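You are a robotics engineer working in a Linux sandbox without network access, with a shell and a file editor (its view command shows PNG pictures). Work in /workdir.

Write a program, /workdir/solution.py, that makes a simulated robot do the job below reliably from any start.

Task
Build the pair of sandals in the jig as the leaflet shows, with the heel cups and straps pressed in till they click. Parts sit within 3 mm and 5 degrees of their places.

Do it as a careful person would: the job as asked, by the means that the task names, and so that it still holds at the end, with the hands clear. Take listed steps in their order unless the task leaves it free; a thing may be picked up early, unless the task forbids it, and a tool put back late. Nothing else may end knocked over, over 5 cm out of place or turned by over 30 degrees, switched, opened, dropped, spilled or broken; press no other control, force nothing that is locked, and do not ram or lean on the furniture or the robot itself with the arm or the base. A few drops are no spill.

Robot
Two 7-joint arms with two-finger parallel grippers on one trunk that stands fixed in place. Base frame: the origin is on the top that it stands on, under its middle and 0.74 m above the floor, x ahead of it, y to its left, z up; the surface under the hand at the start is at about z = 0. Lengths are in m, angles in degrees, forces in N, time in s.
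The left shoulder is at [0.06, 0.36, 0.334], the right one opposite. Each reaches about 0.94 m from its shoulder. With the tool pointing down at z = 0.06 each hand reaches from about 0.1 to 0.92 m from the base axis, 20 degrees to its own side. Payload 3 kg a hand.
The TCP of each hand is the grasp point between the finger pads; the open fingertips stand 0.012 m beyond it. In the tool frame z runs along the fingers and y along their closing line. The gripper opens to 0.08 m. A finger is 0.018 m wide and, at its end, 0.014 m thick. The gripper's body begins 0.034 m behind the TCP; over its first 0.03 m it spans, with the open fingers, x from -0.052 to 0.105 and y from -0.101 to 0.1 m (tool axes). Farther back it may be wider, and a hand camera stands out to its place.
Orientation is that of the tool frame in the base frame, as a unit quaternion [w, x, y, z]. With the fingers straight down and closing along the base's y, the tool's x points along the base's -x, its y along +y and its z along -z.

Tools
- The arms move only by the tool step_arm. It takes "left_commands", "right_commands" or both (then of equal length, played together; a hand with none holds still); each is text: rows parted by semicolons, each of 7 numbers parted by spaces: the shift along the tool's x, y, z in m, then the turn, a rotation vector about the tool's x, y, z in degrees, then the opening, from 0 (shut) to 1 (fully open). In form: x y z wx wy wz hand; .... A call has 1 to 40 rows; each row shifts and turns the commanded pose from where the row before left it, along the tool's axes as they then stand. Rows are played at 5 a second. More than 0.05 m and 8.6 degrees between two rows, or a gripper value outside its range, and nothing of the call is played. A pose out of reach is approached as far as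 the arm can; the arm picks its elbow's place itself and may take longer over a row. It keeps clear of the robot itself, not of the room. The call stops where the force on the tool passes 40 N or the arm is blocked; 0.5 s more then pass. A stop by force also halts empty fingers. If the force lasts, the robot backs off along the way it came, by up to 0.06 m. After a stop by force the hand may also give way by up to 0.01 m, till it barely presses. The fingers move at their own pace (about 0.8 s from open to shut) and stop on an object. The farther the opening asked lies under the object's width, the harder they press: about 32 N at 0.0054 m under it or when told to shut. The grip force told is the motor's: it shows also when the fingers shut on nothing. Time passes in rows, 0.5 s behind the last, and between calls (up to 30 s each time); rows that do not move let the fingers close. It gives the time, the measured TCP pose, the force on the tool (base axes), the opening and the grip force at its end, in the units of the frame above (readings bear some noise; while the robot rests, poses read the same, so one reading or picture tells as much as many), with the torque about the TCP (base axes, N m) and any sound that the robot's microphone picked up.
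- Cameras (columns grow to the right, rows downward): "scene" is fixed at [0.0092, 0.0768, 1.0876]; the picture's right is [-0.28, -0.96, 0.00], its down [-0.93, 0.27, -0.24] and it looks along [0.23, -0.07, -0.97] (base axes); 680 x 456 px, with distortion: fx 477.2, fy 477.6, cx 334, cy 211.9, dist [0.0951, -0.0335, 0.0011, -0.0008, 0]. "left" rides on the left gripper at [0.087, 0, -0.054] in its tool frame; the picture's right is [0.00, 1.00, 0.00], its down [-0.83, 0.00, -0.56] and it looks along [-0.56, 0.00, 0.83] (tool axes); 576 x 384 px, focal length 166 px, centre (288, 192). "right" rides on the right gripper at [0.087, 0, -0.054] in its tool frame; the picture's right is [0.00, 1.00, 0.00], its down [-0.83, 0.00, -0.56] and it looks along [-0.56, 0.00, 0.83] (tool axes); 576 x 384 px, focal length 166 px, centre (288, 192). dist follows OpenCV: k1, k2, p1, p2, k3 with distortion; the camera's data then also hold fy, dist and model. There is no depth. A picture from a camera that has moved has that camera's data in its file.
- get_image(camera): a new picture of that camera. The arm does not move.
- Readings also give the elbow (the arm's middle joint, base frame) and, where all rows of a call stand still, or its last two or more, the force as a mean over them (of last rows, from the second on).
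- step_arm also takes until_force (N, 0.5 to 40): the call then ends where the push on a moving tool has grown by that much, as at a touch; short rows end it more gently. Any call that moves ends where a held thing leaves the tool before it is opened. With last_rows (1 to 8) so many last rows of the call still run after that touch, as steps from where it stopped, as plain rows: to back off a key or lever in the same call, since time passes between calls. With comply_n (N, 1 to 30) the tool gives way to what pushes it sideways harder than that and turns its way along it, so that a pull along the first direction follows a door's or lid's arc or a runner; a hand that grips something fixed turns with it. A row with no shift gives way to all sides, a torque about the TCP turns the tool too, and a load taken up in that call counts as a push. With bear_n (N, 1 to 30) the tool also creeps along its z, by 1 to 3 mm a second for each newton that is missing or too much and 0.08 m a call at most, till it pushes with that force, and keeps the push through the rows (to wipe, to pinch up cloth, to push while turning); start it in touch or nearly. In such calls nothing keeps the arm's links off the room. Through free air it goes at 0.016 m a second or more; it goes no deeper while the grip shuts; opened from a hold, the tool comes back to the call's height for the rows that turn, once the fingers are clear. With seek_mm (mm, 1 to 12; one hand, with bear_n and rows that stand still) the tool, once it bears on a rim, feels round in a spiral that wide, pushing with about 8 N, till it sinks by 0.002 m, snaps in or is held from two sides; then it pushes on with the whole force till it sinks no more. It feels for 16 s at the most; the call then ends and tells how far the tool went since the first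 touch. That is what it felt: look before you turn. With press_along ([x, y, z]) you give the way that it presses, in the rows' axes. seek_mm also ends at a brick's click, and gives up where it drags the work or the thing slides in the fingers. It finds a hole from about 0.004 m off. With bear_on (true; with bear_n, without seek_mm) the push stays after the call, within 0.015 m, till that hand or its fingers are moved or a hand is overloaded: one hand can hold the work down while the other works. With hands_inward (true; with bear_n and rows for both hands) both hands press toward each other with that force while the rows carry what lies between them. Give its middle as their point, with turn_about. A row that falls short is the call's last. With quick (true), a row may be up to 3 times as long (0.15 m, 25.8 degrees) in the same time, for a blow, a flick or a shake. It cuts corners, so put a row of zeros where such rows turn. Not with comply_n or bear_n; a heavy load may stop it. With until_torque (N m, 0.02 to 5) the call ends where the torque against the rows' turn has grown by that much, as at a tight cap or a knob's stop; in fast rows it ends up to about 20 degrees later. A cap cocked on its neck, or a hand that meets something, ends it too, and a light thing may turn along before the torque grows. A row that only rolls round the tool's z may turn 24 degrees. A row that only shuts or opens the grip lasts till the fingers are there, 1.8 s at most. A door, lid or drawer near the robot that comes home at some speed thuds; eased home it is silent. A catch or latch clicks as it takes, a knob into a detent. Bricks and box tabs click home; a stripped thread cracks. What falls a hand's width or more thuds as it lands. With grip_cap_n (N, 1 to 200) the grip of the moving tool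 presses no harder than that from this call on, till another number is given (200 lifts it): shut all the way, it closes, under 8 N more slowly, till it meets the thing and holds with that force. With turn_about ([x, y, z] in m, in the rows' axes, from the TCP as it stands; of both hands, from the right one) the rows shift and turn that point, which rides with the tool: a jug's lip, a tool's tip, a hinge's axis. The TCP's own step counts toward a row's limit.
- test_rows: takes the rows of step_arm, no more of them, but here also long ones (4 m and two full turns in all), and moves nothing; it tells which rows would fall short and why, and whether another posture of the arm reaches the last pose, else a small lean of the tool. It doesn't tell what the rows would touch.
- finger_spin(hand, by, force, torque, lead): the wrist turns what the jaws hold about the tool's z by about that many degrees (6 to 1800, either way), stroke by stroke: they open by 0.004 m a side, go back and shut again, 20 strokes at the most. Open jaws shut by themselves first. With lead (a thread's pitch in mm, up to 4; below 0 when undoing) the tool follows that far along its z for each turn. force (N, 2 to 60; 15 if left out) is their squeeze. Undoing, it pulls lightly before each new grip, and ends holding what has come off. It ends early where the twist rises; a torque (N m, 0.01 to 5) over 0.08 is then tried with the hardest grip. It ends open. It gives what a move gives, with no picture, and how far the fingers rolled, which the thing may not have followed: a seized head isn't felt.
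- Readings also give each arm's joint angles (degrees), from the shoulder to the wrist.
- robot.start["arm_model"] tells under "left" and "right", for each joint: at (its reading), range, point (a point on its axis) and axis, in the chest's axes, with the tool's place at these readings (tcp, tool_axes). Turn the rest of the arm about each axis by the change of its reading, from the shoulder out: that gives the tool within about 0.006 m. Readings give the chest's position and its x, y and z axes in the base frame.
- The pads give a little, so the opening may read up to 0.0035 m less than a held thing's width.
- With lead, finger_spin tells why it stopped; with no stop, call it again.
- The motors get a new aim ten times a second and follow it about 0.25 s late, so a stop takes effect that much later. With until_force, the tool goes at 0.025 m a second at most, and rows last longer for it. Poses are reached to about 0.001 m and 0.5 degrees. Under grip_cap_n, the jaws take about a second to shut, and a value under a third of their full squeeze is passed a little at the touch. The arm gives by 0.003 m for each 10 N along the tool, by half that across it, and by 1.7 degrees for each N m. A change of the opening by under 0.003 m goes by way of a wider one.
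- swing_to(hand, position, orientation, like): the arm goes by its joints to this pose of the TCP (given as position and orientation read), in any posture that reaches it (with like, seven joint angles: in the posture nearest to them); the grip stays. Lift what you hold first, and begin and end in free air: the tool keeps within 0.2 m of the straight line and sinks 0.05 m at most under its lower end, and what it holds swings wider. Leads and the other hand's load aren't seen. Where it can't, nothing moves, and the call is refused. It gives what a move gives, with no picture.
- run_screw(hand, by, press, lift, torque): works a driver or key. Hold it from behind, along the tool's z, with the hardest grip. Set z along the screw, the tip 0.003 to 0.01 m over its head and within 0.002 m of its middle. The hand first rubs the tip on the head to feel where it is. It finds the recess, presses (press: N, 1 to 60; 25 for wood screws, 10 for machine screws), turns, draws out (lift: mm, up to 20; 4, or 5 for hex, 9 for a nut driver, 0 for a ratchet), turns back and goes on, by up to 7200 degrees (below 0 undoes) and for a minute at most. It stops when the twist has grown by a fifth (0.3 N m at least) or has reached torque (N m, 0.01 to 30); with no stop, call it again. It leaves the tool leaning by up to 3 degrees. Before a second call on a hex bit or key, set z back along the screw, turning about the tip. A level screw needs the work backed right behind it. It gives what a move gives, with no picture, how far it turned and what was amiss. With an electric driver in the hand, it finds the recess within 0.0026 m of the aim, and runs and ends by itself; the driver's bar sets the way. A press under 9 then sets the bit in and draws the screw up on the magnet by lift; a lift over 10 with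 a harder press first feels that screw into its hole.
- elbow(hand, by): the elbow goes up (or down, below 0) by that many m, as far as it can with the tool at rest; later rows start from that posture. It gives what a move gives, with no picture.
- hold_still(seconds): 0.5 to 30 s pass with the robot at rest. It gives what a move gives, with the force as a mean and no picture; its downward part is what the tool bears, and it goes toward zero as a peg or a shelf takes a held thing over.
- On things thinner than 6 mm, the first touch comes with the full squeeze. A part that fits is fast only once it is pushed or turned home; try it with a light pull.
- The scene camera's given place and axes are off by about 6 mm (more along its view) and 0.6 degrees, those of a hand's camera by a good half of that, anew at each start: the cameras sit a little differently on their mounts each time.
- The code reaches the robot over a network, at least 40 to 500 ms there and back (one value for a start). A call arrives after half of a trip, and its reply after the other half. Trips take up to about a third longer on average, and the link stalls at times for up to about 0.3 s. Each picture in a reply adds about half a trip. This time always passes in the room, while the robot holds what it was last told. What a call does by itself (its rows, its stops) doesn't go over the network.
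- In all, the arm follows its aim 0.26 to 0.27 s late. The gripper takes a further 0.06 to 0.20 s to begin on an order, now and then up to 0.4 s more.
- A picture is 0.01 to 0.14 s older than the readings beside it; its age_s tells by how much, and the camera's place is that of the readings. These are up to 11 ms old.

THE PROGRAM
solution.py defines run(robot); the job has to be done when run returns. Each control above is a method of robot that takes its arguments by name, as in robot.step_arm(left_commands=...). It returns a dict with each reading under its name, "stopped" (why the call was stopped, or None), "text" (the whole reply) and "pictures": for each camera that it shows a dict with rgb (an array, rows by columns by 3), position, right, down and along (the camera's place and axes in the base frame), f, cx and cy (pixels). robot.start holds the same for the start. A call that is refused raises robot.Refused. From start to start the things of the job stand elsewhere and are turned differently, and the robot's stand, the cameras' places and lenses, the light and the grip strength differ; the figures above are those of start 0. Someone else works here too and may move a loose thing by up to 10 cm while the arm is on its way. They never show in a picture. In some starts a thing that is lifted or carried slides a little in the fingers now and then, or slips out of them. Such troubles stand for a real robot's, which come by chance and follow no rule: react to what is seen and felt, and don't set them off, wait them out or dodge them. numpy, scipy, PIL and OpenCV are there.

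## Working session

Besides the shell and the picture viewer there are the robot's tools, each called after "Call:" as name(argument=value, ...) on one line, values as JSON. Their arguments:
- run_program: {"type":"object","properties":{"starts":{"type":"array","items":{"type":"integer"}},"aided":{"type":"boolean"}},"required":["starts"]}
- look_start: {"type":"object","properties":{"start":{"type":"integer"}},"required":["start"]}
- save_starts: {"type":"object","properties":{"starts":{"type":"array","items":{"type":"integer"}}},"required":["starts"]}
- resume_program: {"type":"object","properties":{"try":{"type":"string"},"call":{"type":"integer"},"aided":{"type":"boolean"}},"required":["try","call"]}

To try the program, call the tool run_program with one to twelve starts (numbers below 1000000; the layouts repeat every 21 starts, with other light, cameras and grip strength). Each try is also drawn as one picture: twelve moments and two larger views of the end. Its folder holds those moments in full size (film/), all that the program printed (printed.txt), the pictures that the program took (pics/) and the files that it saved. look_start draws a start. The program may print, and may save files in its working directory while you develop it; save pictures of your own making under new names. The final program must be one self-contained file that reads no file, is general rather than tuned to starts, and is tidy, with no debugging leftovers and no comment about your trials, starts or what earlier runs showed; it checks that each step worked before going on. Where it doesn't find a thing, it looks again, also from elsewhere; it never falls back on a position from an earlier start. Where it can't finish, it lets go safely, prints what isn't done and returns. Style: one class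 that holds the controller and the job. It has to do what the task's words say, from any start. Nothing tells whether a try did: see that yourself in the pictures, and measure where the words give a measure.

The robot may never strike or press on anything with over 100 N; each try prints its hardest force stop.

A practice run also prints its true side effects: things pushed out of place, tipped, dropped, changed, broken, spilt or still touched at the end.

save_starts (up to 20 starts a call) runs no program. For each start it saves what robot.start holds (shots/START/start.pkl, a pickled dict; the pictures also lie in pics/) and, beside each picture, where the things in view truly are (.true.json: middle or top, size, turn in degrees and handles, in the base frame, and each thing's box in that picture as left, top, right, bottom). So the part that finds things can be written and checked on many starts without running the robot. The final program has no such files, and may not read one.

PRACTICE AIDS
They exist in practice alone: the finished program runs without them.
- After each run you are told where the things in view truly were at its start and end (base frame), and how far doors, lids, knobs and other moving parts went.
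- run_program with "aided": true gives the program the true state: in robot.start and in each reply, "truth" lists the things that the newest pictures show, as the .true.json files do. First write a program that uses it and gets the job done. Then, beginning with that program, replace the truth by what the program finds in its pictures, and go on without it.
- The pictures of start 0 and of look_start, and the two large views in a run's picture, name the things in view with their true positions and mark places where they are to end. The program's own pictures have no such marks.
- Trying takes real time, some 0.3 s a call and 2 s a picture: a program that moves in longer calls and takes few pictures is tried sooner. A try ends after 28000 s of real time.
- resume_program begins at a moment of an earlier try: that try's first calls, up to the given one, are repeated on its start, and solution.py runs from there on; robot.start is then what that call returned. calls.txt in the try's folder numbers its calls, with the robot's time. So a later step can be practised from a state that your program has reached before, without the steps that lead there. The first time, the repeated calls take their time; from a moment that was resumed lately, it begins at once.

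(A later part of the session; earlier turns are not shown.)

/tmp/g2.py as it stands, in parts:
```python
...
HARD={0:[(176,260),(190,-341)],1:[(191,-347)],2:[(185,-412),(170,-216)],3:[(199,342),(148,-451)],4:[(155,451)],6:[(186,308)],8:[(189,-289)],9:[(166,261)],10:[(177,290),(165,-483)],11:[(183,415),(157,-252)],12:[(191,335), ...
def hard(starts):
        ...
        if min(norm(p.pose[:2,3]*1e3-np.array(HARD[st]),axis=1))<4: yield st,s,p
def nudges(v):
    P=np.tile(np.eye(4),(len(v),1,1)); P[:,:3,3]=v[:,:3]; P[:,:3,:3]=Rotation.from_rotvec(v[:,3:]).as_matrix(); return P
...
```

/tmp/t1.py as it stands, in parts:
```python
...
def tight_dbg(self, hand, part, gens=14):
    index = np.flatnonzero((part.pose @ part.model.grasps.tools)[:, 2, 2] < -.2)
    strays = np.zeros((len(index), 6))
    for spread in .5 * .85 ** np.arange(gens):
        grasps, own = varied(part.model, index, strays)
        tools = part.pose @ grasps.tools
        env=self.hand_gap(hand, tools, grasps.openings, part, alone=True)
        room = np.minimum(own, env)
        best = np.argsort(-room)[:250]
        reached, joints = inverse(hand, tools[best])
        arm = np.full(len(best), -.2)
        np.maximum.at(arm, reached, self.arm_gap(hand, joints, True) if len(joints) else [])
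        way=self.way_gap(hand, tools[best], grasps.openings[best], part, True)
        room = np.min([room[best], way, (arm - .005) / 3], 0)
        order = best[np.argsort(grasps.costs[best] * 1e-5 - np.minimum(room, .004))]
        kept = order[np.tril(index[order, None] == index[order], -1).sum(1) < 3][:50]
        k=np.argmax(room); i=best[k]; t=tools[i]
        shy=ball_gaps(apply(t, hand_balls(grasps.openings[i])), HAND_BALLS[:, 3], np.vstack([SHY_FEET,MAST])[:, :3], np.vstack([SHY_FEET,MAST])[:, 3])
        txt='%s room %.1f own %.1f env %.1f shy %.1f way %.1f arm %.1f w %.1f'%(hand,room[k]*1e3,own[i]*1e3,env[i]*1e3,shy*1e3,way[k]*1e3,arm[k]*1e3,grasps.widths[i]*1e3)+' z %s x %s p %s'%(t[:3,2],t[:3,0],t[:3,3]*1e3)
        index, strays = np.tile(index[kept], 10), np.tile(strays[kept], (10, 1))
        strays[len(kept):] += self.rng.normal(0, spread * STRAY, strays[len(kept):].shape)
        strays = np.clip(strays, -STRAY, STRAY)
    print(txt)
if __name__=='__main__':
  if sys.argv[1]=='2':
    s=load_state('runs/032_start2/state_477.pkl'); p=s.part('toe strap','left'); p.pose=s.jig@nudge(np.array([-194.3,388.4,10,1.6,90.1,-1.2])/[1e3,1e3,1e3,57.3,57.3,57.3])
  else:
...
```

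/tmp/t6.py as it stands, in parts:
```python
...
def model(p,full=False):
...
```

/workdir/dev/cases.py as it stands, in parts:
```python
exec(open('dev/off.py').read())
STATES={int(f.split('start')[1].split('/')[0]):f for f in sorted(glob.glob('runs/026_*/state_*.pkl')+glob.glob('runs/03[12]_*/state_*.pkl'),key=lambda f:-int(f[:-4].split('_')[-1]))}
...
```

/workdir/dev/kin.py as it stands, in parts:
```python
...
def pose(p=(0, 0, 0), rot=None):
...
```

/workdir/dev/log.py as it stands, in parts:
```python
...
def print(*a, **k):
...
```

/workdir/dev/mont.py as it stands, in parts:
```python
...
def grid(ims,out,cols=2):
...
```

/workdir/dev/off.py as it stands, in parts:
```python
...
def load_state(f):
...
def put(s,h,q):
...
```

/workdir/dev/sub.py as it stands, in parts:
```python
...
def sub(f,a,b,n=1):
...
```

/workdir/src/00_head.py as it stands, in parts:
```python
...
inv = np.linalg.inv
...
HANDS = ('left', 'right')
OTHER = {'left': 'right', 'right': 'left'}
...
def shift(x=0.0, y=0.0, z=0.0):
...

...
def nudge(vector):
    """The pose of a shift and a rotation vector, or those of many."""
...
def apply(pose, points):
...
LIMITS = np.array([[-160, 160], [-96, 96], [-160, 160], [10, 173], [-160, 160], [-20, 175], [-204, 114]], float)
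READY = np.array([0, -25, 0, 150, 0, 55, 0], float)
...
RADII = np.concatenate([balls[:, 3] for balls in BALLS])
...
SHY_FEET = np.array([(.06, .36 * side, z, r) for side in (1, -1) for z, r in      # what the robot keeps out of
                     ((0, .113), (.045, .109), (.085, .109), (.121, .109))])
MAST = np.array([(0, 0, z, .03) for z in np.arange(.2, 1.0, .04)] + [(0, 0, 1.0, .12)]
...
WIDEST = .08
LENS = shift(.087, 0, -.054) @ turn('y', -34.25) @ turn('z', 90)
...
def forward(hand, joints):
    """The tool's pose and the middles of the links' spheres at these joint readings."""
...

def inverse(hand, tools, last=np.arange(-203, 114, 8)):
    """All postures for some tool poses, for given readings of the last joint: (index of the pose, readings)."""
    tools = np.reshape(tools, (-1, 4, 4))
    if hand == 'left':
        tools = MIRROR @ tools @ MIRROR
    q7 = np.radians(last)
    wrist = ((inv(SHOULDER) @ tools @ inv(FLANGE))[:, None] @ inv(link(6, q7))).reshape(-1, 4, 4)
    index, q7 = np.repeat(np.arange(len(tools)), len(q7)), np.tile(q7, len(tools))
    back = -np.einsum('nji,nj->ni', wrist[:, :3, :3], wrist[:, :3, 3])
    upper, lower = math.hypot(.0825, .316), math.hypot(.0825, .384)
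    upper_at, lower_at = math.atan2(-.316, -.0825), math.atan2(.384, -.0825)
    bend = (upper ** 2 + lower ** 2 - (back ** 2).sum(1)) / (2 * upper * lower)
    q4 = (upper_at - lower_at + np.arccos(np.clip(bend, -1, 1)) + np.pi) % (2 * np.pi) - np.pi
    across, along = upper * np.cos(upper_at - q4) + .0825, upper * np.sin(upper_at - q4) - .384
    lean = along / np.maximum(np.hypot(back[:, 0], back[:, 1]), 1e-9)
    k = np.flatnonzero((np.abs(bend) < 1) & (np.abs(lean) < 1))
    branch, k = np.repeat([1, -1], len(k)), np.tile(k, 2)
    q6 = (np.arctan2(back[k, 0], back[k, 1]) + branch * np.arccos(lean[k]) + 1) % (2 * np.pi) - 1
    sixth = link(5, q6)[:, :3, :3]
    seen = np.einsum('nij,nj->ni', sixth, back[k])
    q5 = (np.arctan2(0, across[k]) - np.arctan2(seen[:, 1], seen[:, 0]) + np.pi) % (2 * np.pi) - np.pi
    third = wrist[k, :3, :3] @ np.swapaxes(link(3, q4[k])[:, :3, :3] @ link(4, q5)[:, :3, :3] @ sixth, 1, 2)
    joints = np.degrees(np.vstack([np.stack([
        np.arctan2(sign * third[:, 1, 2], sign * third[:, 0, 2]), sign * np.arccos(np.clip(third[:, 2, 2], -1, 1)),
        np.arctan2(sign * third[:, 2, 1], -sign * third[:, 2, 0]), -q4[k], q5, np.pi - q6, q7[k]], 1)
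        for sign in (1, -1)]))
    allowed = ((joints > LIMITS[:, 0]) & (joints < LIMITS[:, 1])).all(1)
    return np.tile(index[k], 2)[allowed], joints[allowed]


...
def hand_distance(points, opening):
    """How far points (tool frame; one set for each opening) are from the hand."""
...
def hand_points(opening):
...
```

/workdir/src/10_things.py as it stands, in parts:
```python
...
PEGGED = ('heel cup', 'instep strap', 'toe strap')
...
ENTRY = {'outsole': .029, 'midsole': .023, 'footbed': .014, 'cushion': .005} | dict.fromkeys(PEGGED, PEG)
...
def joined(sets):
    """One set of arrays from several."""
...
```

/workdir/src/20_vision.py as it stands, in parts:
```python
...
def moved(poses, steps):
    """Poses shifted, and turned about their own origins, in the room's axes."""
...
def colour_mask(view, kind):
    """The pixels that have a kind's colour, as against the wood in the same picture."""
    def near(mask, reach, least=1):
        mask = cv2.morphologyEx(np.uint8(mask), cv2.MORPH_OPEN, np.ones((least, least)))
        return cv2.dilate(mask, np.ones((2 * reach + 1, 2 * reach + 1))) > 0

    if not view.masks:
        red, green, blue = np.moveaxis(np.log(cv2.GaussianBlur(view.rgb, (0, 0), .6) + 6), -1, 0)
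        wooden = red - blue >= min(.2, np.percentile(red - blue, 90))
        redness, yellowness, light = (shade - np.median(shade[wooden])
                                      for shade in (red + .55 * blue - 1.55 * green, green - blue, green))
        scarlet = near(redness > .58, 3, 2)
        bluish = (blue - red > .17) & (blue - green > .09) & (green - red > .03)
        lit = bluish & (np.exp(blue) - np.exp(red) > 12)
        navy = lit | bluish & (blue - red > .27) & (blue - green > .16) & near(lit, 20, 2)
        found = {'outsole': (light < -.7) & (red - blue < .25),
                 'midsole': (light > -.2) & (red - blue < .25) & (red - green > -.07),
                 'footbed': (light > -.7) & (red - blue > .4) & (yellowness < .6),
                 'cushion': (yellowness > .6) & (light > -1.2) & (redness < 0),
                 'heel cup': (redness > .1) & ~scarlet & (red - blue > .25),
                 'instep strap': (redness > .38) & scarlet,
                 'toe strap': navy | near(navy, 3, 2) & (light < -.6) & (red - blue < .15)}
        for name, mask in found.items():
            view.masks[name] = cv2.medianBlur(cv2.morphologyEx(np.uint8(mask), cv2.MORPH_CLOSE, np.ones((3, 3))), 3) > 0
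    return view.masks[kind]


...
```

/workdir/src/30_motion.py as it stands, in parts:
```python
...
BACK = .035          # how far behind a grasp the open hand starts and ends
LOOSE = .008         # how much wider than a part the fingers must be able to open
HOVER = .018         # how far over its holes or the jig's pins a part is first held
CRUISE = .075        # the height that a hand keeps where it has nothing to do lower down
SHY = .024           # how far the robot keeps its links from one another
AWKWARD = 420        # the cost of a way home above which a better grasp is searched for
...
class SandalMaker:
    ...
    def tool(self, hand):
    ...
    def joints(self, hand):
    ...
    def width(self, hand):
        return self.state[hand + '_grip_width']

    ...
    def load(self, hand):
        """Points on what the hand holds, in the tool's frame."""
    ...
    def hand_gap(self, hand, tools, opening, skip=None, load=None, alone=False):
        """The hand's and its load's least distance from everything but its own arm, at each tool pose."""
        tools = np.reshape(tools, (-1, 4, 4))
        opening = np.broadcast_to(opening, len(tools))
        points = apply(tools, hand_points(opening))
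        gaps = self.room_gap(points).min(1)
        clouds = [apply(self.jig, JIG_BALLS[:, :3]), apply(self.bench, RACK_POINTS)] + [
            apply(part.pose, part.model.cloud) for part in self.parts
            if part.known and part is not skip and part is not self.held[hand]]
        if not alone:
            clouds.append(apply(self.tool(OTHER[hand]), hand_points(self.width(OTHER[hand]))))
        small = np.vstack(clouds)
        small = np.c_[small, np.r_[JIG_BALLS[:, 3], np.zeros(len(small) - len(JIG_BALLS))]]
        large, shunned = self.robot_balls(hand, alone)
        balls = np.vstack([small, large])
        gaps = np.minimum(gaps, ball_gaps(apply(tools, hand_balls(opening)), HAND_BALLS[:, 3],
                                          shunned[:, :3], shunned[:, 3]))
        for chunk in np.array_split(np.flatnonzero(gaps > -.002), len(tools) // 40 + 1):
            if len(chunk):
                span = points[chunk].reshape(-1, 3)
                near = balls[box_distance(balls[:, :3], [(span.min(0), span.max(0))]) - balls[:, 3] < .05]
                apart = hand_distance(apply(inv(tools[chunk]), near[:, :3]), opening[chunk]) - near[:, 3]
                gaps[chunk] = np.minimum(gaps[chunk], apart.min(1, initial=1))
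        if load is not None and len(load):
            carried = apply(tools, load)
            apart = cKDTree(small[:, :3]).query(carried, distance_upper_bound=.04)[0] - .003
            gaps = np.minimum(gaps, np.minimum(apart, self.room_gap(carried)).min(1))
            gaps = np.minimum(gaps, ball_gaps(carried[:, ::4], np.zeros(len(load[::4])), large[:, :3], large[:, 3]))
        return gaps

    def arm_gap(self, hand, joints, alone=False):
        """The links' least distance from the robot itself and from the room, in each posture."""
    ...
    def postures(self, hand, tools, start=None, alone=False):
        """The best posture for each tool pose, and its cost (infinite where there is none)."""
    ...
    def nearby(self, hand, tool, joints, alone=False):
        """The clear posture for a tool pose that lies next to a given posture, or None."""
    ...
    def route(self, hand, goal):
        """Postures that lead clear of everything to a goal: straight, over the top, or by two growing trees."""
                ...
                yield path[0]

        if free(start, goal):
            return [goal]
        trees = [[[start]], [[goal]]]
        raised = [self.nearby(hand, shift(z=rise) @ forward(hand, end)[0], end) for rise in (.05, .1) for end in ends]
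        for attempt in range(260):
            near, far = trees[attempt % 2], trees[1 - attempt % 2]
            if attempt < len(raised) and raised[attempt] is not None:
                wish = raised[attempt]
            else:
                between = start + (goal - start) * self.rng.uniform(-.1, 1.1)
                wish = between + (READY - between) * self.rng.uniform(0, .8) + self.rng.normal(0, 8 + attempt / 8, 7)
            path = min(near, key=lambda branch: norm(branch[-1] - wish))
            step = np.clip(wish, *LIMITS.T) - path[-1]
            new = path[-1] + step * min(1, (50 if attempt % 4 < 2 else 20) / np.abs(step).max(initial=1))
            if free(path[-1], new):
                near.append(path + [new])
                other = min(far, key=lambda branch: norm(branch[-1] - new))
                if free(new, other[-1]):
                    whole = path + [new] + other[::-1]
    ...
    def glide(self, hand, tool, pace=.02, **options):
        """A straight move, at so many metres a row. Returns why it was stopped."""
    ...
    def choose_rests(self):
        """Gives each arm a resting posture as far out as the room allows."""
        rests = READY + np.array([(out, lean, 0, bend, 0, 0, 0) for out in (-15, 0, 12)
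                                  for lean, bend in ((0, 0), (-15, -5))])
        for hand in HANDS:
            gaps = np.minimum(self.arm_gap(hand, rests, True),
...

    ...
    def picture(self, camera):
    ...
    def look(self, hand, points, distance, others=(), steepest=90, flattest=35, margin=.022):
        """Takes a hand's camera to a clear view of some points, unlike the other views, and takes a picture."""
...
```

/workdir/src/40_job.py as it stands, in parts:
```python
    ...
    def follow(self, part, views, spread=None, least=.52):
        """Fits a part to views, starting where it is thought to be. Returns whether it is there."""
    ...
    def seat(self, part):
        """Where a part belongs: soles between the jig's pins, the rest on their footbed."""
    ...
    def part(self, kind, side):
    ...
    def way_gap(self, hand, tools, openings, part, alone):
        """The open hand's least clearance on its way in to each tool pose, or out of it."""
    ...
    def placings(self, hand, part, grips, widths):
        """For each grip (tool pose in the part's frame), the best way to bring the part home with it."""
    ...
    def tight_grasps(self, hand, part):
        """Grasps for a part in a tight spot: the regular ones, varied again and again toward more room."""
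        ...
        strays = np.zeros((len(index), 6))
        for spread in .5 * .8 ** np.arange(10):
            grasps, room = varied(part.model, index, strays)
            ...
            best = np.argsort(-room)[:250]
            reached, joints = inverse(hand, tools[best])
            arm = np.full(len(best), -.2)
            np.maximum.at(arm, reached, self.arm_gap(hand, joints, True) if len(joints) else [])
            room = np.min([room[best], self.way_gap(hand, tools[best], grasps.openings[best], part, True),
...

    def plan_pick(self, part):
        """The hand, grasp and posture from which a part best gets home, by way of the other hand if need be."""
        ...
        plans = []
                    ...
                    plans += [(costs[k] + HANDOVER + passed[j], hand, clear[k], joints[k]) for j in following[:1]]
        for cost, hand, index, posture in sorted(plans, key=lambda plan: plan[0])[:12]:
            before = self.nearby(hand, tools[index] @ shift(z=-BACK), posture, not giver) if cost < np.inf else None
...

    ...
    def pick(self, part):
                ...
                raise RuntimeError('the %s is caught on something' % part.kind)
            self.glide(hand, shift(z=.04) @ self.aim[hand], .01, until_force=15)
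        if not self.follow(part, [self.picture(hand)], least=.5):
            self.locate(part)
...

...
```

```bash
cd /workdir; sed -n '336,345p;425,440p;588,600p' runs/032_start1/calls.txt | cut -c1-330
```

```text
336 620.1 s step_arm
337 621.4 s step_arm
338 623.6 s step_arm
339 624.7 s step_arm
340 625.1 s get_image
341 639.5 s swing_to
342 641.9 s swing_to
343 643.4 s swing_to
344 646.5 s swing_to
345 648.6 s swing_to
425 830.5 s step_arm
426 833.0 s step_arm
427 833.4 s get_image
428 836.8 s swing_to
429 838.8 s swing_to
430 841.1 s swing_to
431 843.5 s swing_to
432 844.7 s swing_to
433 854.9 s swing_to
434 858.4 s swing_to
435 860.1 s swing_to
436 862.1 s swing_to
437 862.5 s get_image
438 863.0 s get_image
439 863.6 s get_image
440 866.2 s swing_to
588 1221.7 s step_arm
589 1223.8 s step_arm
590 1226.2 s step_arm
591 1226.6 s get_image
592 1229.7 s swing_to
593 1232.1 s swing_to
594 1234.6 s swing_to
595 1235.9 s swing_to
```

```bash
cd /workdir; export OMP_NUM_THREADS=1 OPENBLAS_NUM_THREADS=1; cat > /tmp/t2.py <<'E'
exec(open('dev/off.py').read())
s=load_state('runs/032_start9/state_305.pkl'); p=s.part('heel cup','left'); p.known=True; p.pose=s.jig@nudge(np.array([-284.1,116.8,20.2,-58.9,-78,-68.5])/[1e3,1e3,1e3,57.3,57.3,57.3])
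print([(q.kind,q.side,q.known,q.pose[:3,3]) for q in s.parts if q.kind in PEGGED])
for h in HANDS: put(s,h,s.rests[h])
print(s.plan_pick(p))
new=[s.tight_grasps(h,p) for h in HANDS]; print([len(n.costs) for n in new])
p.grasps=joined([p.grasps]+new); print(s.plan_pick(p))
E
python3 /tmp/t2.py; grep -n "f094\|f095" -B3 runs/032_start9/log.txt | cut -c1-160
```

```text
[('heel cup', 'left', True, array([0.08, 0.06, 0.02])), ('heel cup', 'right', False, array([0., 0., 0.])), ('instep strap', 'left', True, array([0.17, 0.26, 0.01])), ('instep strap', 'right', False, array([0., 0., 0.])), ('toe strap', 'left', True, array([ 0.28, -0.48,  0.02])), ('toe strap', 'right', True, array([0.23, 0.39, 0.01]))]
None
[48, 48]
None
267-Trying again: the heel cup does not go in.
268-      place:1663 <- complete:1777
269-  781 c470 f093 fit left heel cup 0.1812 doubt 0.7394 moved 6.558 [-201.7   78.9   33.5   -5.9    1.   -19.8]
270:  781 c470 f094 fit left heel cup 0.5732 doubt 0.507 moved 79.21 [-207.8   59.4   25.5   97.3  -57.7 -110.7]
271:  781 c470 f095 fit left heel cup 0.8551 doubt 0.4123 moved 142.5 [-283.9  116.9   20.3  -59.   -78.6  -68.9]
```

```bash
cd /workdir; export OMP_NUM_THREADS=1 OPENBLAS_NUM_THREADS=1; cat >> /tmp/t2.py <<'E'
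g=p.grasps; tools=p.pose@g.tools
for h in HANDS:
    gaps=s.way_gap(h,tools,g.openings,p,True); c=np.flatnonzero(gaps>.001); q,co=s.postures(h,tools[c],s.joints(h),True)
    print(h,len(c),np.isfinite(co).sum())
    for k in np.argsort(co)[:4]:
        b=tools[c[k]]@shift(z=-BACK); _,found=inverse(h,b,q[k][6]+np.arange(-30,30.1,1.5))
        print(q[k],co[k],s.nearby(h,b,q[k],True), s.arm_gap(h,q[k][None],True), len(found), np.abs(found-q[k]).max(1).min() if len(found) else None, s.arm_gap(h,found,True).max() if len(found) else None)
E
python3 /tmp/t2.py;  python3 - <<'E'
import cv2,numpy as np
R='/workdir/runs/032_start9/'
ims=[cv2.imread(R+'f%03d.jpg'%i) for i in (93,94,95)]
print([i.shape for i in ims])
ims=[np.pad(i,((0,0),(0,900-i.shape[1]),(0,0))) for i in ims]
cv2.imwrite('/tmp/a.png',np.vstack(ims))
E
```

```text
[('heel cup', 'left', True, array([0.08, 0.06, 0.02])), ('heel cup', 'right', False, array([0., 0., 0.])), ('instep strap', 'left', True, array([0.17, 0.26, 0.01])), ('instep strap', 'right', False, array([0., 0., 0.])), ('toe strap', 'left', True, array([ 0.28, -0.48,  0.02])), ('toe strap', 'right', True, array([0.23, 0.39, 0.01]))]
None
[48, 48]
None
left 101 92
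[  59.6    15.93    0.61  163.43  -85.31   -4.15 -131.  ] 59.90255978012521 None [0.03] 22 66.57857891116777 -0.03210725389316437
[  48.46   16.77   10.07  164.38  -79.58   -3.23 -139.  ] 61.1539517550428 None [0.03] 26 57.32588190699259 -0.02969282732592394
[  40.22   14.66   25.49  161.64 -113.32    9.58   85.  ] 65.80657662826007 None [0.03] 97 28.65379915754263 0.046318968959638565
[  28.03   16.72   35.74  161.95 -115.12   11.58   85.  ] 67.91736846091149 [ 47.47   3.6   17.16 167.78 -98.72   2.31  71.5 ] [0.04] 85 16.927215671951572 0.04958933790746271
right 101 85
[ 15.72  45.58  57.03 139.08 -67.87  37.03  45.  ] 39.878954919357625 [  9.36  43.51  64.82 140.84 -63.26  40.49  42.  ] [0.03] 36 7.324448171570332 0.04473060978405058
[ 15.03  46.95  58.63 138.36 -68.    40.39  45.  ] 40.336332932436775 [  9.57  44.46  65.72 139.93 -63.04  43.35  42.  ] [0.03] 37 7.094910241604055 0.04069443443232261
[ 11.04  51.89  61.39 138.04 -70.61  43.37  45.  ] 42.153844339762976 [  6.42  49.09  67.65 139.61 -65.31  45.78  42.  ] [0.04] 33 6.266796610122981 0.04623642784076952
[ 14.21  62.42  64.96 127.66 -61.49  65.14  29.  ] 44.40450378005049 [ 12.77  60.59  69.02 126.8  -57.9   68.21  27.5 ] [0.04] 40 4.060243797795195 0.015064735155577796
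[(300, 600, 3), (300, 600, 3), (300, 600, 3)]
```

View /tmp/a.png

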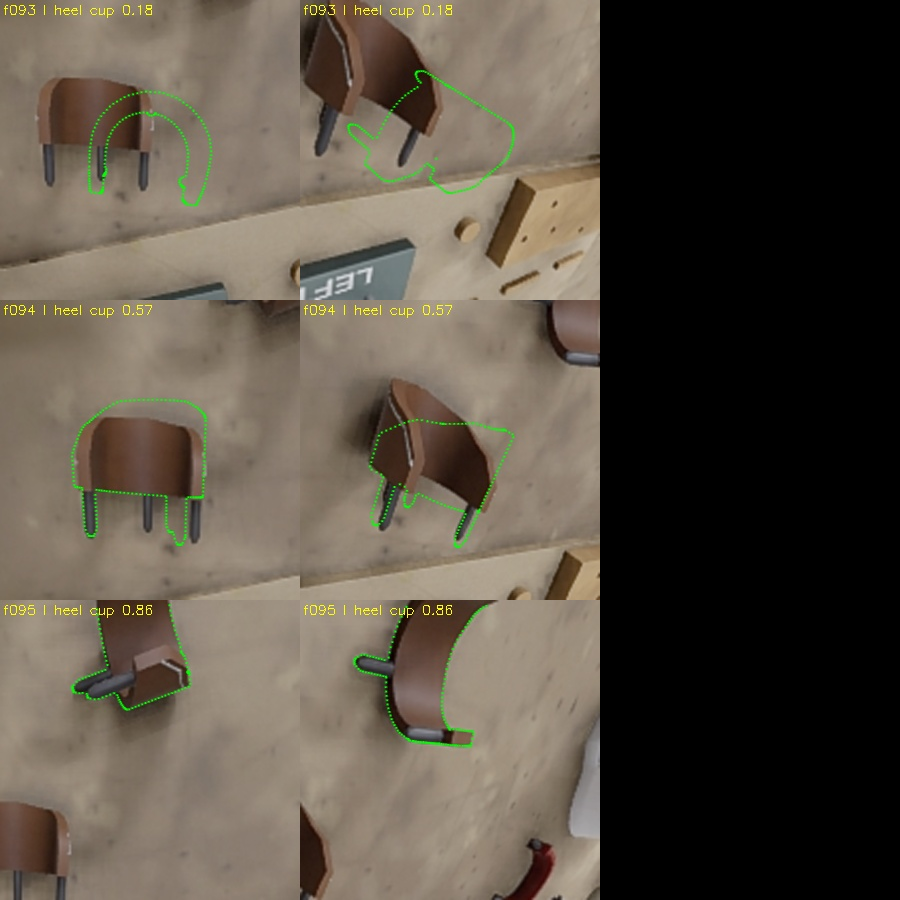

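```bash
cd /workdir; grep -n "c33[0-9]\|c34[01]" runs/032_start1/log.txt | cut -c1-220; ls runs/032_start1/pics | grep "^34\|^33"; python3 -c "
import json; d=json.load(open('runs/032_start1/pics/340_right.json')); print(d)"
```

```text
186:  616 c334 f073 fit right heel cup 0.8333 doubt 0.6092 moved 0.6999 [-157.9 -468.6   17.6    0.3    0.4 -112.6]
187:  618 c335  align [ 0.1165 -0.0741  0.1545] 0.3567
188:  621 c337  gripped right 0.0078 0.007797 [ 0.0006 -0.0005  0.0001 -0.003   0.0031 -0.0046] [-0.5, 0.1, 1.5]
189:  625 c340 f074 fit right heel cup 0.8829 doubt 0.7919 moved 0.6693 [-157.2 -469.5   43.8    0.7    0.6 -112.2]
330_left.json
330_left.png
333_left.json
333_left.png
338_right.json
338_right.png
344_right.json
344_right.pngTraceback (most recent call last):
  File "<string>", line 2, in <module>
    import json; d=json.load(open('runs/032_start1/pics/340_right.json')); print(d)
                             ~~~~^^^^^^^^^^^^^^^^^^^^^^^^^^^^^^^^^^^^^^^
FileNotFoundError: [Errno 2] No such file or directory: 'runs/032_start1/pics/340_right.json'
```

```bash
cd /workdir; export OMP_NUM_THREADS=1 OPENBLAS_NUM_THREADS=1; cat > /tmp/k.py <<'E'
exec(open('dev/off.py').read())
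for q in ([-15,-25,0,150,0,55,0],[-15,-25,0,120,0,85,0],[-15,-30,0,115,0,85,0],[-15,-35,0,125,0,70,0],[-15,-25,0,110,0,95,0]):
    t,m=forward('right',np.array(q,float)); print(q,t[:3,3],t[:3,2],'top %.2f'%(m[:,2]+RADII).max(),'xmax %.2f xmin %.2f'%((m[:,0]+RADII).max(),(m[:,0]-RADII).min()),'ymin %.2f'%(m[:,1]-RADII).min(), 'hand y',apply(t,hand_points(.08))[:,1].min())
E
python3 /tmp/k.py; python3 - <<'E'
import sys; sys.path.insert(0,'/workdir/dev')
from mont import *
import glob
fs=sorted(glob.glob('/workdir/runs/032_start12/film/*'))
print(fs)
grid([cv2.imread(fs[0]),cv2.imread(fs[5])],'/tmp/a.png',2)
E
```

```text
[-15, -25, 0, 150, 0, 55, 0] [ 0.44 -0.46  0.3 ] [-0. -0. -1.] top 0.74 xmax 0.48 xmin -0.09 ymin -0.55 hand y -0.5680301155696306
[-15, -25, 0, 120, 0, 85, 0] [ 0.46 -0.47  0.5 ] [ 0. -0. -1.] top 0.79 xmax 0.51 xmin -0.09 ymin -0.56 hand y -0.5752394351363801
[-15, -30, 0, 115, 0, 85, 0] [ 0.46 -0.47  0.58] [ 0.17 -0.04 -0.98] top 0.86 xmax 0.48 xmin -0.11 ymin -0.55 hand y -0.5716318707705644
[-15, -35, 0, 125, 0, 70, 0] [ 0.47 -0.47  0.56] [ 0.33 -0.09 -0.94] top 0.83 xmax 0.47 xmin -0.13 ymin -0.55 hand y -0.5729903893837682
[-15, -25, 0, 110, 0, 95, 0] [ 0.45 -0.46  0.56] [-0. -0. -1.] top 0.85 xmax 0.50 xmin -0.09 ymin -0.55 hand y -0.5715174367277103
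['/workdir/runs/032_start12/film/00_0s.png', '/workdir/runs/032_start12/film/01_41s.png', '/workdir/runs/032_start12/film/02_83s.png', '/workdir/runs/032_start12/film/03_136s.png', '/workdir/runs/032_start12/film/04_194s.png', '/workdir/runs/032_start12/film/05_281s.png', '/workdir/runs/032_start12/film/06_390s.png', '/workdir/runs/032_start12/film/07_549s.png', '/workdir/runs/032_start12/film/08_774s.png', '/workdir/runs/032_start12/film/09_927s.png', '/workdir/runs/032_start12/film/10_1097s.png', '/workdir/runs/032_start12/film/11_1231s.png']
```

View /tmp/a.png

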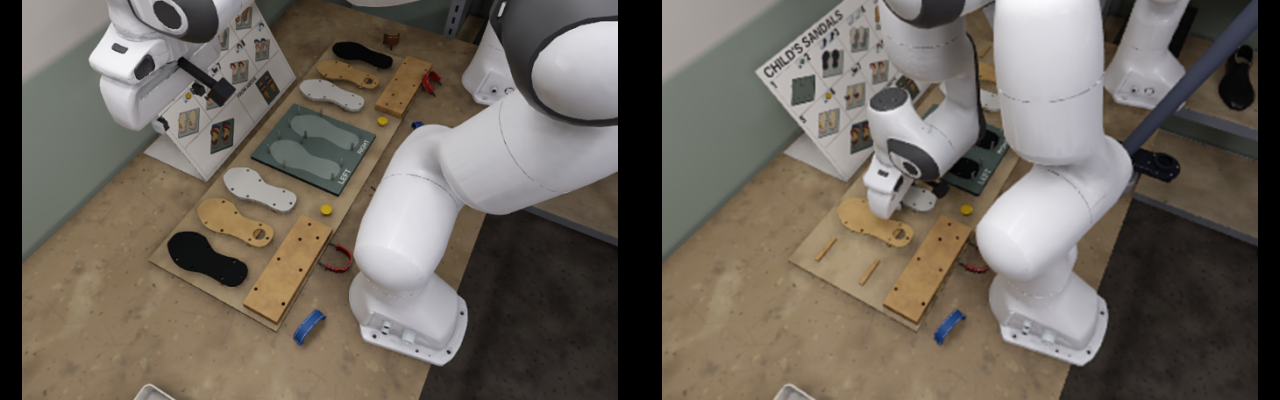

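```bash
cd /workdir; export OMP_NUM_THREADS=1 OPENBLAS_NUM_THREADS=1; python3 - <<'E'
exec(open('dev/sub.py').read())
sub(H,"((0, .113), (.045, .109), (.085, .109), (.121, .109))","((0, .11), (.045, .106), (.085, .106), (.121, .106))")
sub(M,'''        rests = READY + np.array([(out, lean, 0, bend, 0, 0, 0) for out in (-15, 0, 12)
                                  for lean, bend in ((0, 0), (-15, -5))])''','''        rests = READY + np.array([(out, lean, 0, -30, 0, 30, 0) for out in (-15, 0, 12) for lean in (0, -12)])''')
sub(M,'''        if not alone:
            local = apply(inv(self.tool(OTHER[hand])), middles[:, free])
            gaps.append((hand_distance(local, self.width(OTHER[hand])) - RADII[free] - SHY).min(1))
        return np.min(gaps, 0)''','''        other = forward(OTHER[hand], self.rests[OTHER[hand]])[0] if alone else self.tool(OTHER[hand])
        gaps.append((hand_distance(apply(inv(other), middles[:, free]), WIDEST) - RADII[free] - SHY).min(1))
        return np.min(gaps, 0)''')
sub(M,'''            if attempt < len(raised) and raised[attempt] is not None:
                wish = raised[attempt]
            else:
                between = start + (goal - start) * self.rng.uniform(-.1, 1.1)
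''','''            wish = raised[attempt] if attempt < len(raised) else None
            if attempt % 6 >= 4:
                joints = near[int(len(near) * self.rng.uniform() ** .5)][-1]
                step = self.rng.normal((.01, 0, .025, 0, 0, 0), (.025, .025, .015, .1, .1, .2))
                wish = self.nearby(hand, moved(forward(hand, joints)[0], step), joints)
            if wish is None:
                between = start + (goal - start) * self.rng.uniform(-.1, 1.1)
''')
sub(J,"key=lambda plan: plan[0])[:12]:","key=lambda plan: plan[0])[:80]:")
E
cat > /tmp/r2.py <<'E'
exec(open('/tmp/g2.py').read().split('def nudges')[0])
HARD[1].append((209,-478)); HARD[2].append((173,378))
for st,s,p in hard(sorted(HARD)[int(sys.argv[1])::2]):
    t=time.time(); s.note=lambda *a: None
    for h in HANDS: put(s,h,s.rests[h]); s.held[h]=None; s.state[h+'_grip_width']=.03
    plan=s.plan_pick(p)
    if plan is None or plan.awkward:
        p.grasps=joined([p.grasps]+[s.tight_grasps(h,p) for h in HANDS]); plan=s.plan_pick(p)
    txt='NONE'
    if plan:
        h=plan.hand; g=p.grasps; i=plan.index; tool=p.pose@g.tools[i]; s.state[h+'_grip_width']=g.openings[i]
        t1=time.time(); r=s.route(h,plan.before); t1=time.time()-t1
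        txt='%s w %.1f gap %.1f in %s %.1fs'%(h,g.widths[i]*1e3,1e3*s.way_gap(h,tool[None],g.openings[i:i+1],p,True)[0],r and len(r),t1)
        q=s.nearby(h,tool,plan.before); q1=s.nearby(h,shift(z=.024)@tool,q) if q is not None else None; q2=s.nearby(h,shift(z=.064)@tool,q1) if q1 is not None else None
        txt+=' lift %s'%[x is not None for x in (q,q1,q2)]+' %s'%(s.hand_gap(h,np.array([shift(z=z)@tool for z in (.012,.024,.044,.064)]),g.widths[i],p)*1e3)
        q=q2 if q2 is not None else q1
        if q is not None:
            put(s,h,q); s.held[h]=p; p.in_hand=inv(g.tools[i]); s.state[h+'_grip_width']=g.widths[i]
            t1=time.time(); r=s.route(h,READY+[40,30,0,-10,0,-20,0]); txt+=' out %s %.1fs'%(r and len(r),time.time()-t1)
            s.held[h]=None; put(s,h,s.rests[h])
    print(st,p.kind,np.round(p.pose[:2,3]*1e3),txt,'%.0fs'%(time.time()-t),flush=True)
E
timeout 560 python3 /tmp/r2.py 0 > /tmp/o0 2>&1 & timeout 560 python3 /tmp/r2.py 1 > /tmp/o1 2>&1; wait; cat /tmp/o0 /tmp/o1
```

```text
0 heel cup [ 190. -341.] left w 6.9 gap 4.9 in 1 0.0s lift [True, True, True] [12.9  17.64 24.54 24.42] out 2 0.1s 14s
0 instep strap [176. 260.] right w 4.3 gap 1.4 in 1 0.0s lift [True, True, True] [1.3  1.71 4.81 4.81] out 2 0.1s 24s
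2 instep strap [ 170. -216.] left w 3.8 gap 2.4 in 1 0.0s lift [True, True, True] [1.09 3.67 2.61 4.24] out 2 0.1s 31s
2 toe strap [172. 379.] NONE 17s
2 toe strap [ 185. -412.] right w 8.7 gap 3.8 in 2 0.7s lift [True, True, False] [3.45 4.19 3.43 4.67] out 3 0.6s 19s
4 heel cup [155. 451.] left w 45.4 gap 5.0 in 1 0.0s lift [True, True, True] [10.64 16.14 19.43 20.31] out 2 0.1s 13s
8 heel cup [ 189. -289.] left w 4.9 gap 2.7 in 3 0.2s lift [True, True, True] [12.97 12.63 13.46 16.97] out 2 0.1s 2s
10 toe strap [ 165. -483.] right w 69.4 gap 4.3 in 1 0.0s lift [True, False, False] [ 6.98  9.98 17.13 26.61] 20s
10 toe strap [177. 290.] right w 4.6 gap 5.0 in 2 0.4s lift [True, True, True] [4.85 5.83 4.76 6.39] out 2 0.1s 25s
12 instep strap [191. 336.] right w 4.3 gap 1.3 in 2 0.3s lift [True, True, True] [0.99 1.74 0.98 2.23] out 3 0.3s 24s
12 instep strap [ 183. -264.] left w 59.2 gap 5.8 in 3 0.3s lift [True, True, True] [14.89 16.85 15.87 17.36] out 2 0.1s 28s
15 heel cup [179. 403.] right w 10.6 gap 4.0 in 2 0.4s lift [True, True, True] [3.39 3.18 5.15 9.92] out 3 0.6s 13s
15 heel cup [ 176. -288.] left w 4.4 gap 5.0 in 2 1.0s lift [True, True, True] [5.96 5.01 5.83 9.59] out 3 0.3s 18s
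15 toe strap [164. 261.] right w 64.3 gap 2.7 in 2 0.1s lift [True, True, True] [3.65 2.67 3.38 6.98] out 2 0.1s 27s
19 toe strap [ 110. -196.] right w 64.2 gap 4.5 in 2 0.5s lift [True, True, False] [11.71 14.6  15.17 18.4 ] out 2 1.3s 33s
1 heel cup [ 209. -478.] right w 7.8 gap 7.9 in 3 1.2s lift [True, False, False] [ 9.31 11.77 18.06 26.76] 3s
1 toe strap [ 191. -347.] left w 70.4 gap 2.3 in 2 0.6s lift [True, True, True] [2.83 2.81 2.54 5.18] out 2 0.2s 24s
3 toe strap [ 148. -451.] right w 21.4 gap 3.7 in 2 1.3s lift [True, True, False] [5.49 4.72 5.06 7.38] out 4 3.1s 22s
3 toe strap [199. 342.] right w 70.3 gap 5.7 in 2 0.7s lift [True, True, True] [5.88 6.51 5.7  7.75] out 2 0.1s 24s
6 heel cup [186. 308.] left w 45.5 gap 3.2 in 1 0.0s lift [True, True, True] [15.19 17.47 16.47 17.03] out 2 0.1s 19s
9 instep strap [167. 261.] right w 4.3 gap 1.1 in 1 0.0s lift [True, True, True] [1.29 0.63 1.76 0.66] out 2 0.1s 26s
11 heel cup [183. 415.] right w 45.4 gap 2.9 in 1 0.0s lift [True, True, True] [4.75 6.09 4.5  5.54] out 2 0.1s 14s
11 instep strap [ 157. -252.] right w 5.2 gap 3.3 in 2 0.3s lift [True, True, True] [5.37 5.83 5.46 6.22] out 2 0.4s 34s
13 toe strap [189. 299.] right w 4.0 gap 4.1 in 1 0.0s lift [True, True, True] [12.55 13.45 12.48 13.97] out 2 0.1s 4s
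16 instep strap [ 229. -385.] right w 5.2 gap 1.2 in 3 0.1s lift [True, True, False] [10.43 10.6  10.71 10.86] out 2 1.5s 27s
16 toe strap [183. 383.] left w 21.2 gap 2.0 in 1 0.0s lift [True, True, False] [5.8  5.72 5.14 5.34] out 2 0.4s 23s
```

```bash
cd /workdir; export OMP_NUM_THREADS=1 OPENBLAS_NUM_THREADS=1; cat > /tmp/t3.py <<'E'
exec(open('/tmp/t1.py').read().split("if __name__")[0])
s=load_state('runs/032_start2/state_477.pkl'); p=s.part('toe strap','left'); p.pose=s.jig@nudge(np.array([-194.3,388.4,10,1.6,90.1,-1.2])/[1e3,1e3,1e3,57.3,57.3,57.3])
s.choose_rests()
for h in HANDS: put(s,h,s.rests[h])
h=sys.argv[1]
for k in range(3): tight_dbg(s,h,p,20)
for k in range(3):
    g=s.tight_grasps(h,p); print(h,len(g.costs),flush=True)
    if len(g.costs): p.grasps=joined([p.grasps,g]); print(s.plan_pick(p))
E
python3 /tmp/t3.py left > /tmp/o2 & python3 /tmp/t3.py right; wait; cat /tmp/o2
```

```text
right room 0.7 own 3.2 env 0.7 shy 0.7 way 0.7 arm 11.5 w 8.6 z [-0.48  0.02 -0.88] x [-0.79  0.43  0.44] p [191.51 405.42  21.51]
right room 2.3 own 3.3 env 2.3 shy 2.3 way 2.3 arm 12.8 w 8.0 z [-0.49  0.02 -0.87] x [-0.78  0.44  0.45] p [192.83 405.07  23.91]
right room -1.4 own -1.1 env -1.4 shy -0.2 way -1.4 arm 18.9 w 10.3 z [-0.37  0.17 -0.91] x [ 0.87 -0.28 -0.41] p [190.86 402.69  22.28]
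right 0
right 0
right 0
left room 2.2 own 2.2 env 2.2 shy 2.2 way 2.2 arm 29.8 w 8.6 z [-0.32 -0.17 -0.93] x [ 0.92 -0.27 -0.27] p [188.25 408.02  22.51]
left room 2.2 own 2.2 env 2.5 shy 2.5 way 2.5 arm 31.2 w 7.5 z [-0.34 -0.1  -0.93] x [ 0.91 -0.28 -0.3 ] p [188.8  407.5   24.09]
left room 1.6 own 2.1 env 1.6 shy 1.9 way 1.6 arm 29.6 w 8.7 z [-0.33 -0.14 -0.93] x [ 0.92 -0.27 -0.29] p [187.98 407.69  21.07]
left 1
None
left 4
None
left 1
None
```

```bash
cd /workdir; export OMP_NUM_THREADS=1 OPENBLAS_NUM_THREADS=1; python3 - <<'E'
exec(open('dev/sub.py').read())
sub(J,"for spread in .5 * .8 ** np.arange(10):","for spread in .5 * .85 ** np.arange(20):")
sub(J,'''            index, strays = np.tile(index[kept], 10)''','''            if (room >= .004).sum() > 30 and spread < .3:
                break
            index, strays = np.tile(index[kept], 10)''')
E
cat > /tmp/t3.py <<'E'
exec(open('/tmp/t1.py').read().split("if __name__")[0])
s=load_state('runs/032_start2/state_477.pkl'); p=s.part('toe strap','left'); p.pose=s.jig@nudge(np.array([-194.3,388.4,10,1.6,90.1,-1.2])/[1e3,1e3,1e3,57.3,57.3,57.3])
s.choose_rests()
for h in HANDS: put(s,h,s.rests[h])
h=sys.argv[1]
for k in range(2):
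    t=time.time(); g=s.tight_grasps(h,p); print(h,len(g.costs),time.time()-t,flush=True)
    if len(g.costs):
        tools=p.pose@g.tools; q,co=s.postures(h,tools,s.joints(h),True)
        for k in np.argsort(co)[:3]:
            print(q[k],co[k],[s.nearby(h,tools[k]@shift(z=-b),q[k],True) is not None for b in (.012,.022,.035)],[s.nearby(h,shift(z=b)@tools[k],q[k],True) is not None for b in (.012,.024,.064)])
        p.grasps=joined([p.grasps,g]); print(s.plan_pick(p))
E
python3 /tmp/t3.py left > /tmp/o2 & python3 /tmp/t3.py right; wait; cat /tmp/o2
```

```text
right 0 7.657445430755615
right 3 7.461580753326416
[ 59.17  87.27  46.87  33.17 -20.26  74.53 101.  ] 86.9382747985116 [True, True, True] [True, True, True]
[ 59.47  87.52  46.83  32.45 -20.26  74.92 101.  ] 87.83883467924076 [True, True, True] [True, True, True]
[ 59.33  89.28  50.95  30.4  -24.17  76.28 101.  ] 88.48756662121032 [True, True, True] [True, True, True]
pick plan right 828 1180.2092818291756 onward inf width 0.008011304773390293 tool z [-0.49  0.02 -0.87]
namespace(hand='right', index=np.int64(828), before=array([ 58.18,  85.3 ,  47.64,  32.12, -20.47,  77.89, 101.  ]), awkward=np.True_)
left 3 10.893997430801392
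[  -2.56   29.21  -23.42  155.57 -153.74  -19.65  -67.  ] 127.07272637610251 [False, False, False] [False, False, False]
[-34.49  29.22  21.62 155.29 154.11 -19.94  -3.  ] 128.16584369278303 [False, False, False] [False, False, False]
[  -3.76   29.49  -22.69  155.26 -154.04  -19.96  -67.  ] 128.221350701945 [False, False, False] [False, False, False]
None
left 9 10.675359725952148
[  -5.07   30.04  -22.24  155.16 -153.08  -19.8   -67.  ] 125.20346260460171 [False, False, False] [False, False, False]
[  -6.07   29.84  -21.55  155.22 -153.43  -19.59  -67.  ] 125.77340520900637 [False, False, False] [False, False, False]
[-37.65  30.15  22.86 155.24 153.27 -19.59  -3.  ] 128.5375369832534 [False, False, False] [False, False, False]
None
```

```bash
cd /workdir; export OMP_NUM_THREADS=1 OPENBLAS_NUM_THREADS=1; python3 - <<'E'
exec(open('dev/sub.py').read())
sub(J,'''            reached, joints = inverse(hand, tools[best])
            arm = np.full(len(best), -.2)
''','''            reached, joints = inverse(hand, tools[best], spare=5)
            arm = np.full(len(best), -.2)
''')
sub(H,"def inverse(hand, tools, last=np.arange(-203, 114, 8)):","def inverse(hand, tools, last=np.arange(-203, 114, 8), spare=0):")
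sub(H,"((joints > LIMITS[:, 0]) & (joints < LIMITS[:, 1]))","((joints > LIMITS[:, 0] + spare) & (joints < LIMITS[:, 1] - spare))")
sub(J,'''        for cost, hand, index, posture in sorted(plans, key=lambda plan: plan[0])[:80]:
            before = self.nearby(hand, tools[index] @ shift(z=-BACK), posture, not giver) if cost < np.inf else None
            if before is not None:
                self.note('pick plan', hand, index, cost, 'onward', onward[hand][index], 'width', grasps.widths[index], 'tool z', tools[index, :3, 2])
                room = self.way_gap(hand, tools[index, None], grasps.openings[index, None], part, not giver)[0]
                return SimpleNamespace(hand=hand, index=index, before=before, awkward=cost > AWKWARD or room < .0025)
        return None
''','''        best, least = None, np.inf
        for cost, hand, index, posture in sorted(plans, key=lambda plan: plan[0])[:80]:
            before = self.nearby(hand, tools[index] @ shift(z=-BACK), posture, not giver) if cost < least else None
            if before is not None:
                for rise, penalty in () if giver else ((.024, 200), (LIFT, 60)):
                    cost += penalty * (self.nearby(hand, shift(z=rise) @ tools[index], posture, True) is None)
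                room = self.way_gap(hand, tools[index, None], grasps.openings[index, None], part, not giver)[0]
                if cost < least:
                    best, least = SimpleNamespace(hand=hand, index=index, before=before,
                                                  awkward=cost > AWKWARD or room < .0025), cost
        best and self.note('pick plan', best.hand, best.index, least, 'onward', onward[best.hand][best.index], 'width', grasps.widths[best.index], 'tool z', tools[best.index, :3, 2])
        return best
''')
sub(M,"HOVER = .018 ","LIFT = .064          # how far a part is lifted straight up\nHOVER = .018 ")
sub(J,"self.glide(hand, shift(z=.04) @ self.aim[hand], .01, until_force=15)\n        if not self.follow(part, [self.picture(hand)], least=.5):","self.glide(hand, shift(z=LIFT - .024) @ self.aim[hand], .01, until_force=15)\n        if not self.follow(part, [self.picture(hand)], least=.5):")
E
cat > /tmp/l1.py <<'E'
exec(open('dev/off.py').read())
s=load_state('runs/032_start1/state_383.pkl'); s.choose_rests(); s.note=lambda *a:None
p=s.part('instep strap','left'); p.known=True
rng=np.random.default_rng(int(sys.argv[1]))
import collections
def travel(hand,goal,needed=True):
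    r=s.route(hand,goal); log.append(r is not None)
    return r is not None
s.travel=travel; s.picture=lambda h: 'ok'
for hand in HANDS:
    for h in HANDS: put(s,h,s.rests[h]); s.held[h]=None
    g=p.grasps; pl=s.placings(hand,p,g.tools,g.widths); o=np.argsort(pl.costs+g.costs)[:60]
    for i in [302]*(hand=='left')+list(rng.choice(o,7)):
        put(s,hand,pl.joints[i]); s.held[hand]=p; p.in_hand=inv(g.tools[i]); p.pose=s.tool(hand)@p.in_hand; s.state[hand+'_grip_width']=g.widths[i]
        seen=[SimpleNamespace(pose=s.tool(hand)@LENS)]
        watched=np.vstack([apply(s.seat(p)@shift(z=up),p.model.cloud[::4]) for up in (.02,ENTRY[p.kind]+HOVER)])
        log=[]; t=time.time()
        try: r=s.look(OTHER[hand],watched,.16,seen,55,20,.035)
        except RuntimeError as e: r='FAIL'
        print(hand,i,s.tool(hand)[:3,2],s.tool(hand)[:3,0],r,log,'%.1fs'%(time.time()-t),flush=True)
E
python3 /tmp/l1.py 1 > /tmp/o2 & python3 /tmp/l1.py 2; wait; cat /tmp/o2
```

```text
left 302 [-0.    0.5  -0.87] [-0.01  0.87  0.5 ] ok [False, False, True] 14.5s
left 298 [-0. -0. -1.] [-0.01  1.   -0.  ] ok [True] 0.2s
left 121 [-0.    0.26 -0.97] [-0.01  0.97  0.26] ok [True] 0.2s
left 123 [-0. -0. -1.] [-0.01  1.   -0.  ] ok [True] 0.5s
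left 124 [-0.    0.26 -0.97] [-0.01  0.97  0.26] ok [True] 0.2s
left 204 [-0.    0.5  -0.87] [-0.01  0.87  0.5 ] ok [True] 0.7s
left 227 [ 0.   -0.26 -0.97] [-0.01  0.97 -0.26] ok [True] 0.6s
left 149 [-0.    0.26 -0.97] [-0.01  0.97  0.26] ok [True] 0.2s
right 173 [ 0.   -0.26 -0.97] [ 0.01 -0.97  0.26] ok [True] 0.3s
right 222 [-0.    0.26 -0.97] [ 0.01 -0.97 -0.26] ok [True] 0.3s
right 274 [-0. -0. -1.] [ 0.01 -1.    0.  ] ok [True] 0.2s
right 228 [ 0.   -0.5  -0.87] [ 0.01 -0.87  0.5 ] ok [True] 0.7s
right 221 [ 0.   -0.5  -0.87] [ 0.01 -0.87  0.5 ] ok [False, True] 6.9s
right 73 [ 0.   -0.26 -0.97] [ 0.01 -0.97  0.26] ok [True] 0.2s
right 123 [-0. -0. -1.] [ 0.01 -1.    0.  ] ok [True] 0.2s
left 302 [-0.    0.5  -0.87] [-0.01  0.87  0.5 ] ok [False, False, True] 14.5s
left 249 [-0.    0.26 -0.97] [-0.01  0.97  0.26] ok [True] 0.2s
left 274 [-0. -0. -1.] [-0.01  1.   -0.  ] ok [True] 0.2s
left 222 [ 0.   -0.26 -0.97] [-0.01  0.97 -0.26] ok [True] 0.4s
left 147 [-0.    0.5  -0.87] [-0.01  0.87  0.5 ] FAIL [] 0.7s
left 173 [-0.    0.26 -0.97] [-0.01  0.97  0.26] ok [True] 0.2s
left 199 [-0.    0.26 -0.97] [-0.01  0.97  0.26] ok [True] 1.3s
left 120 [ 0.   -0.26 -0.97] [-0.01  0.97 -0.26] ok [True] 0.7s
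right 180 [ 0.   -0.71 -0.71] [ 0.01 -0.71  0.71] ok [True] 0.8s
right 202 [ 0.   -0.26 -0.97] [ 0.01 -0.97  0.26] ok [True] 0.2s
right 124 [ 0.   -0.26 -0.97] [ 0.01 -0.97  0.26] ok [True] 0.3s
right 272 [-0.    0.26 -0.97] [ 0.01 -0.97 -0.26] ok [True] 0.3s
right 121 [ 0.   -0.26 -0.97] [ 0.01 -0.97  0.26] ok [True] 0.2s
right 178 [ 0.   -0.5  -0.87] [ 0.01 -0.87  0.5 ] ok [True] 0.2s
right 119 [ 0.   -0.5  -0.87] [ 0.01 -0.87  0.5 ] ok [False, True] 6.9s
```

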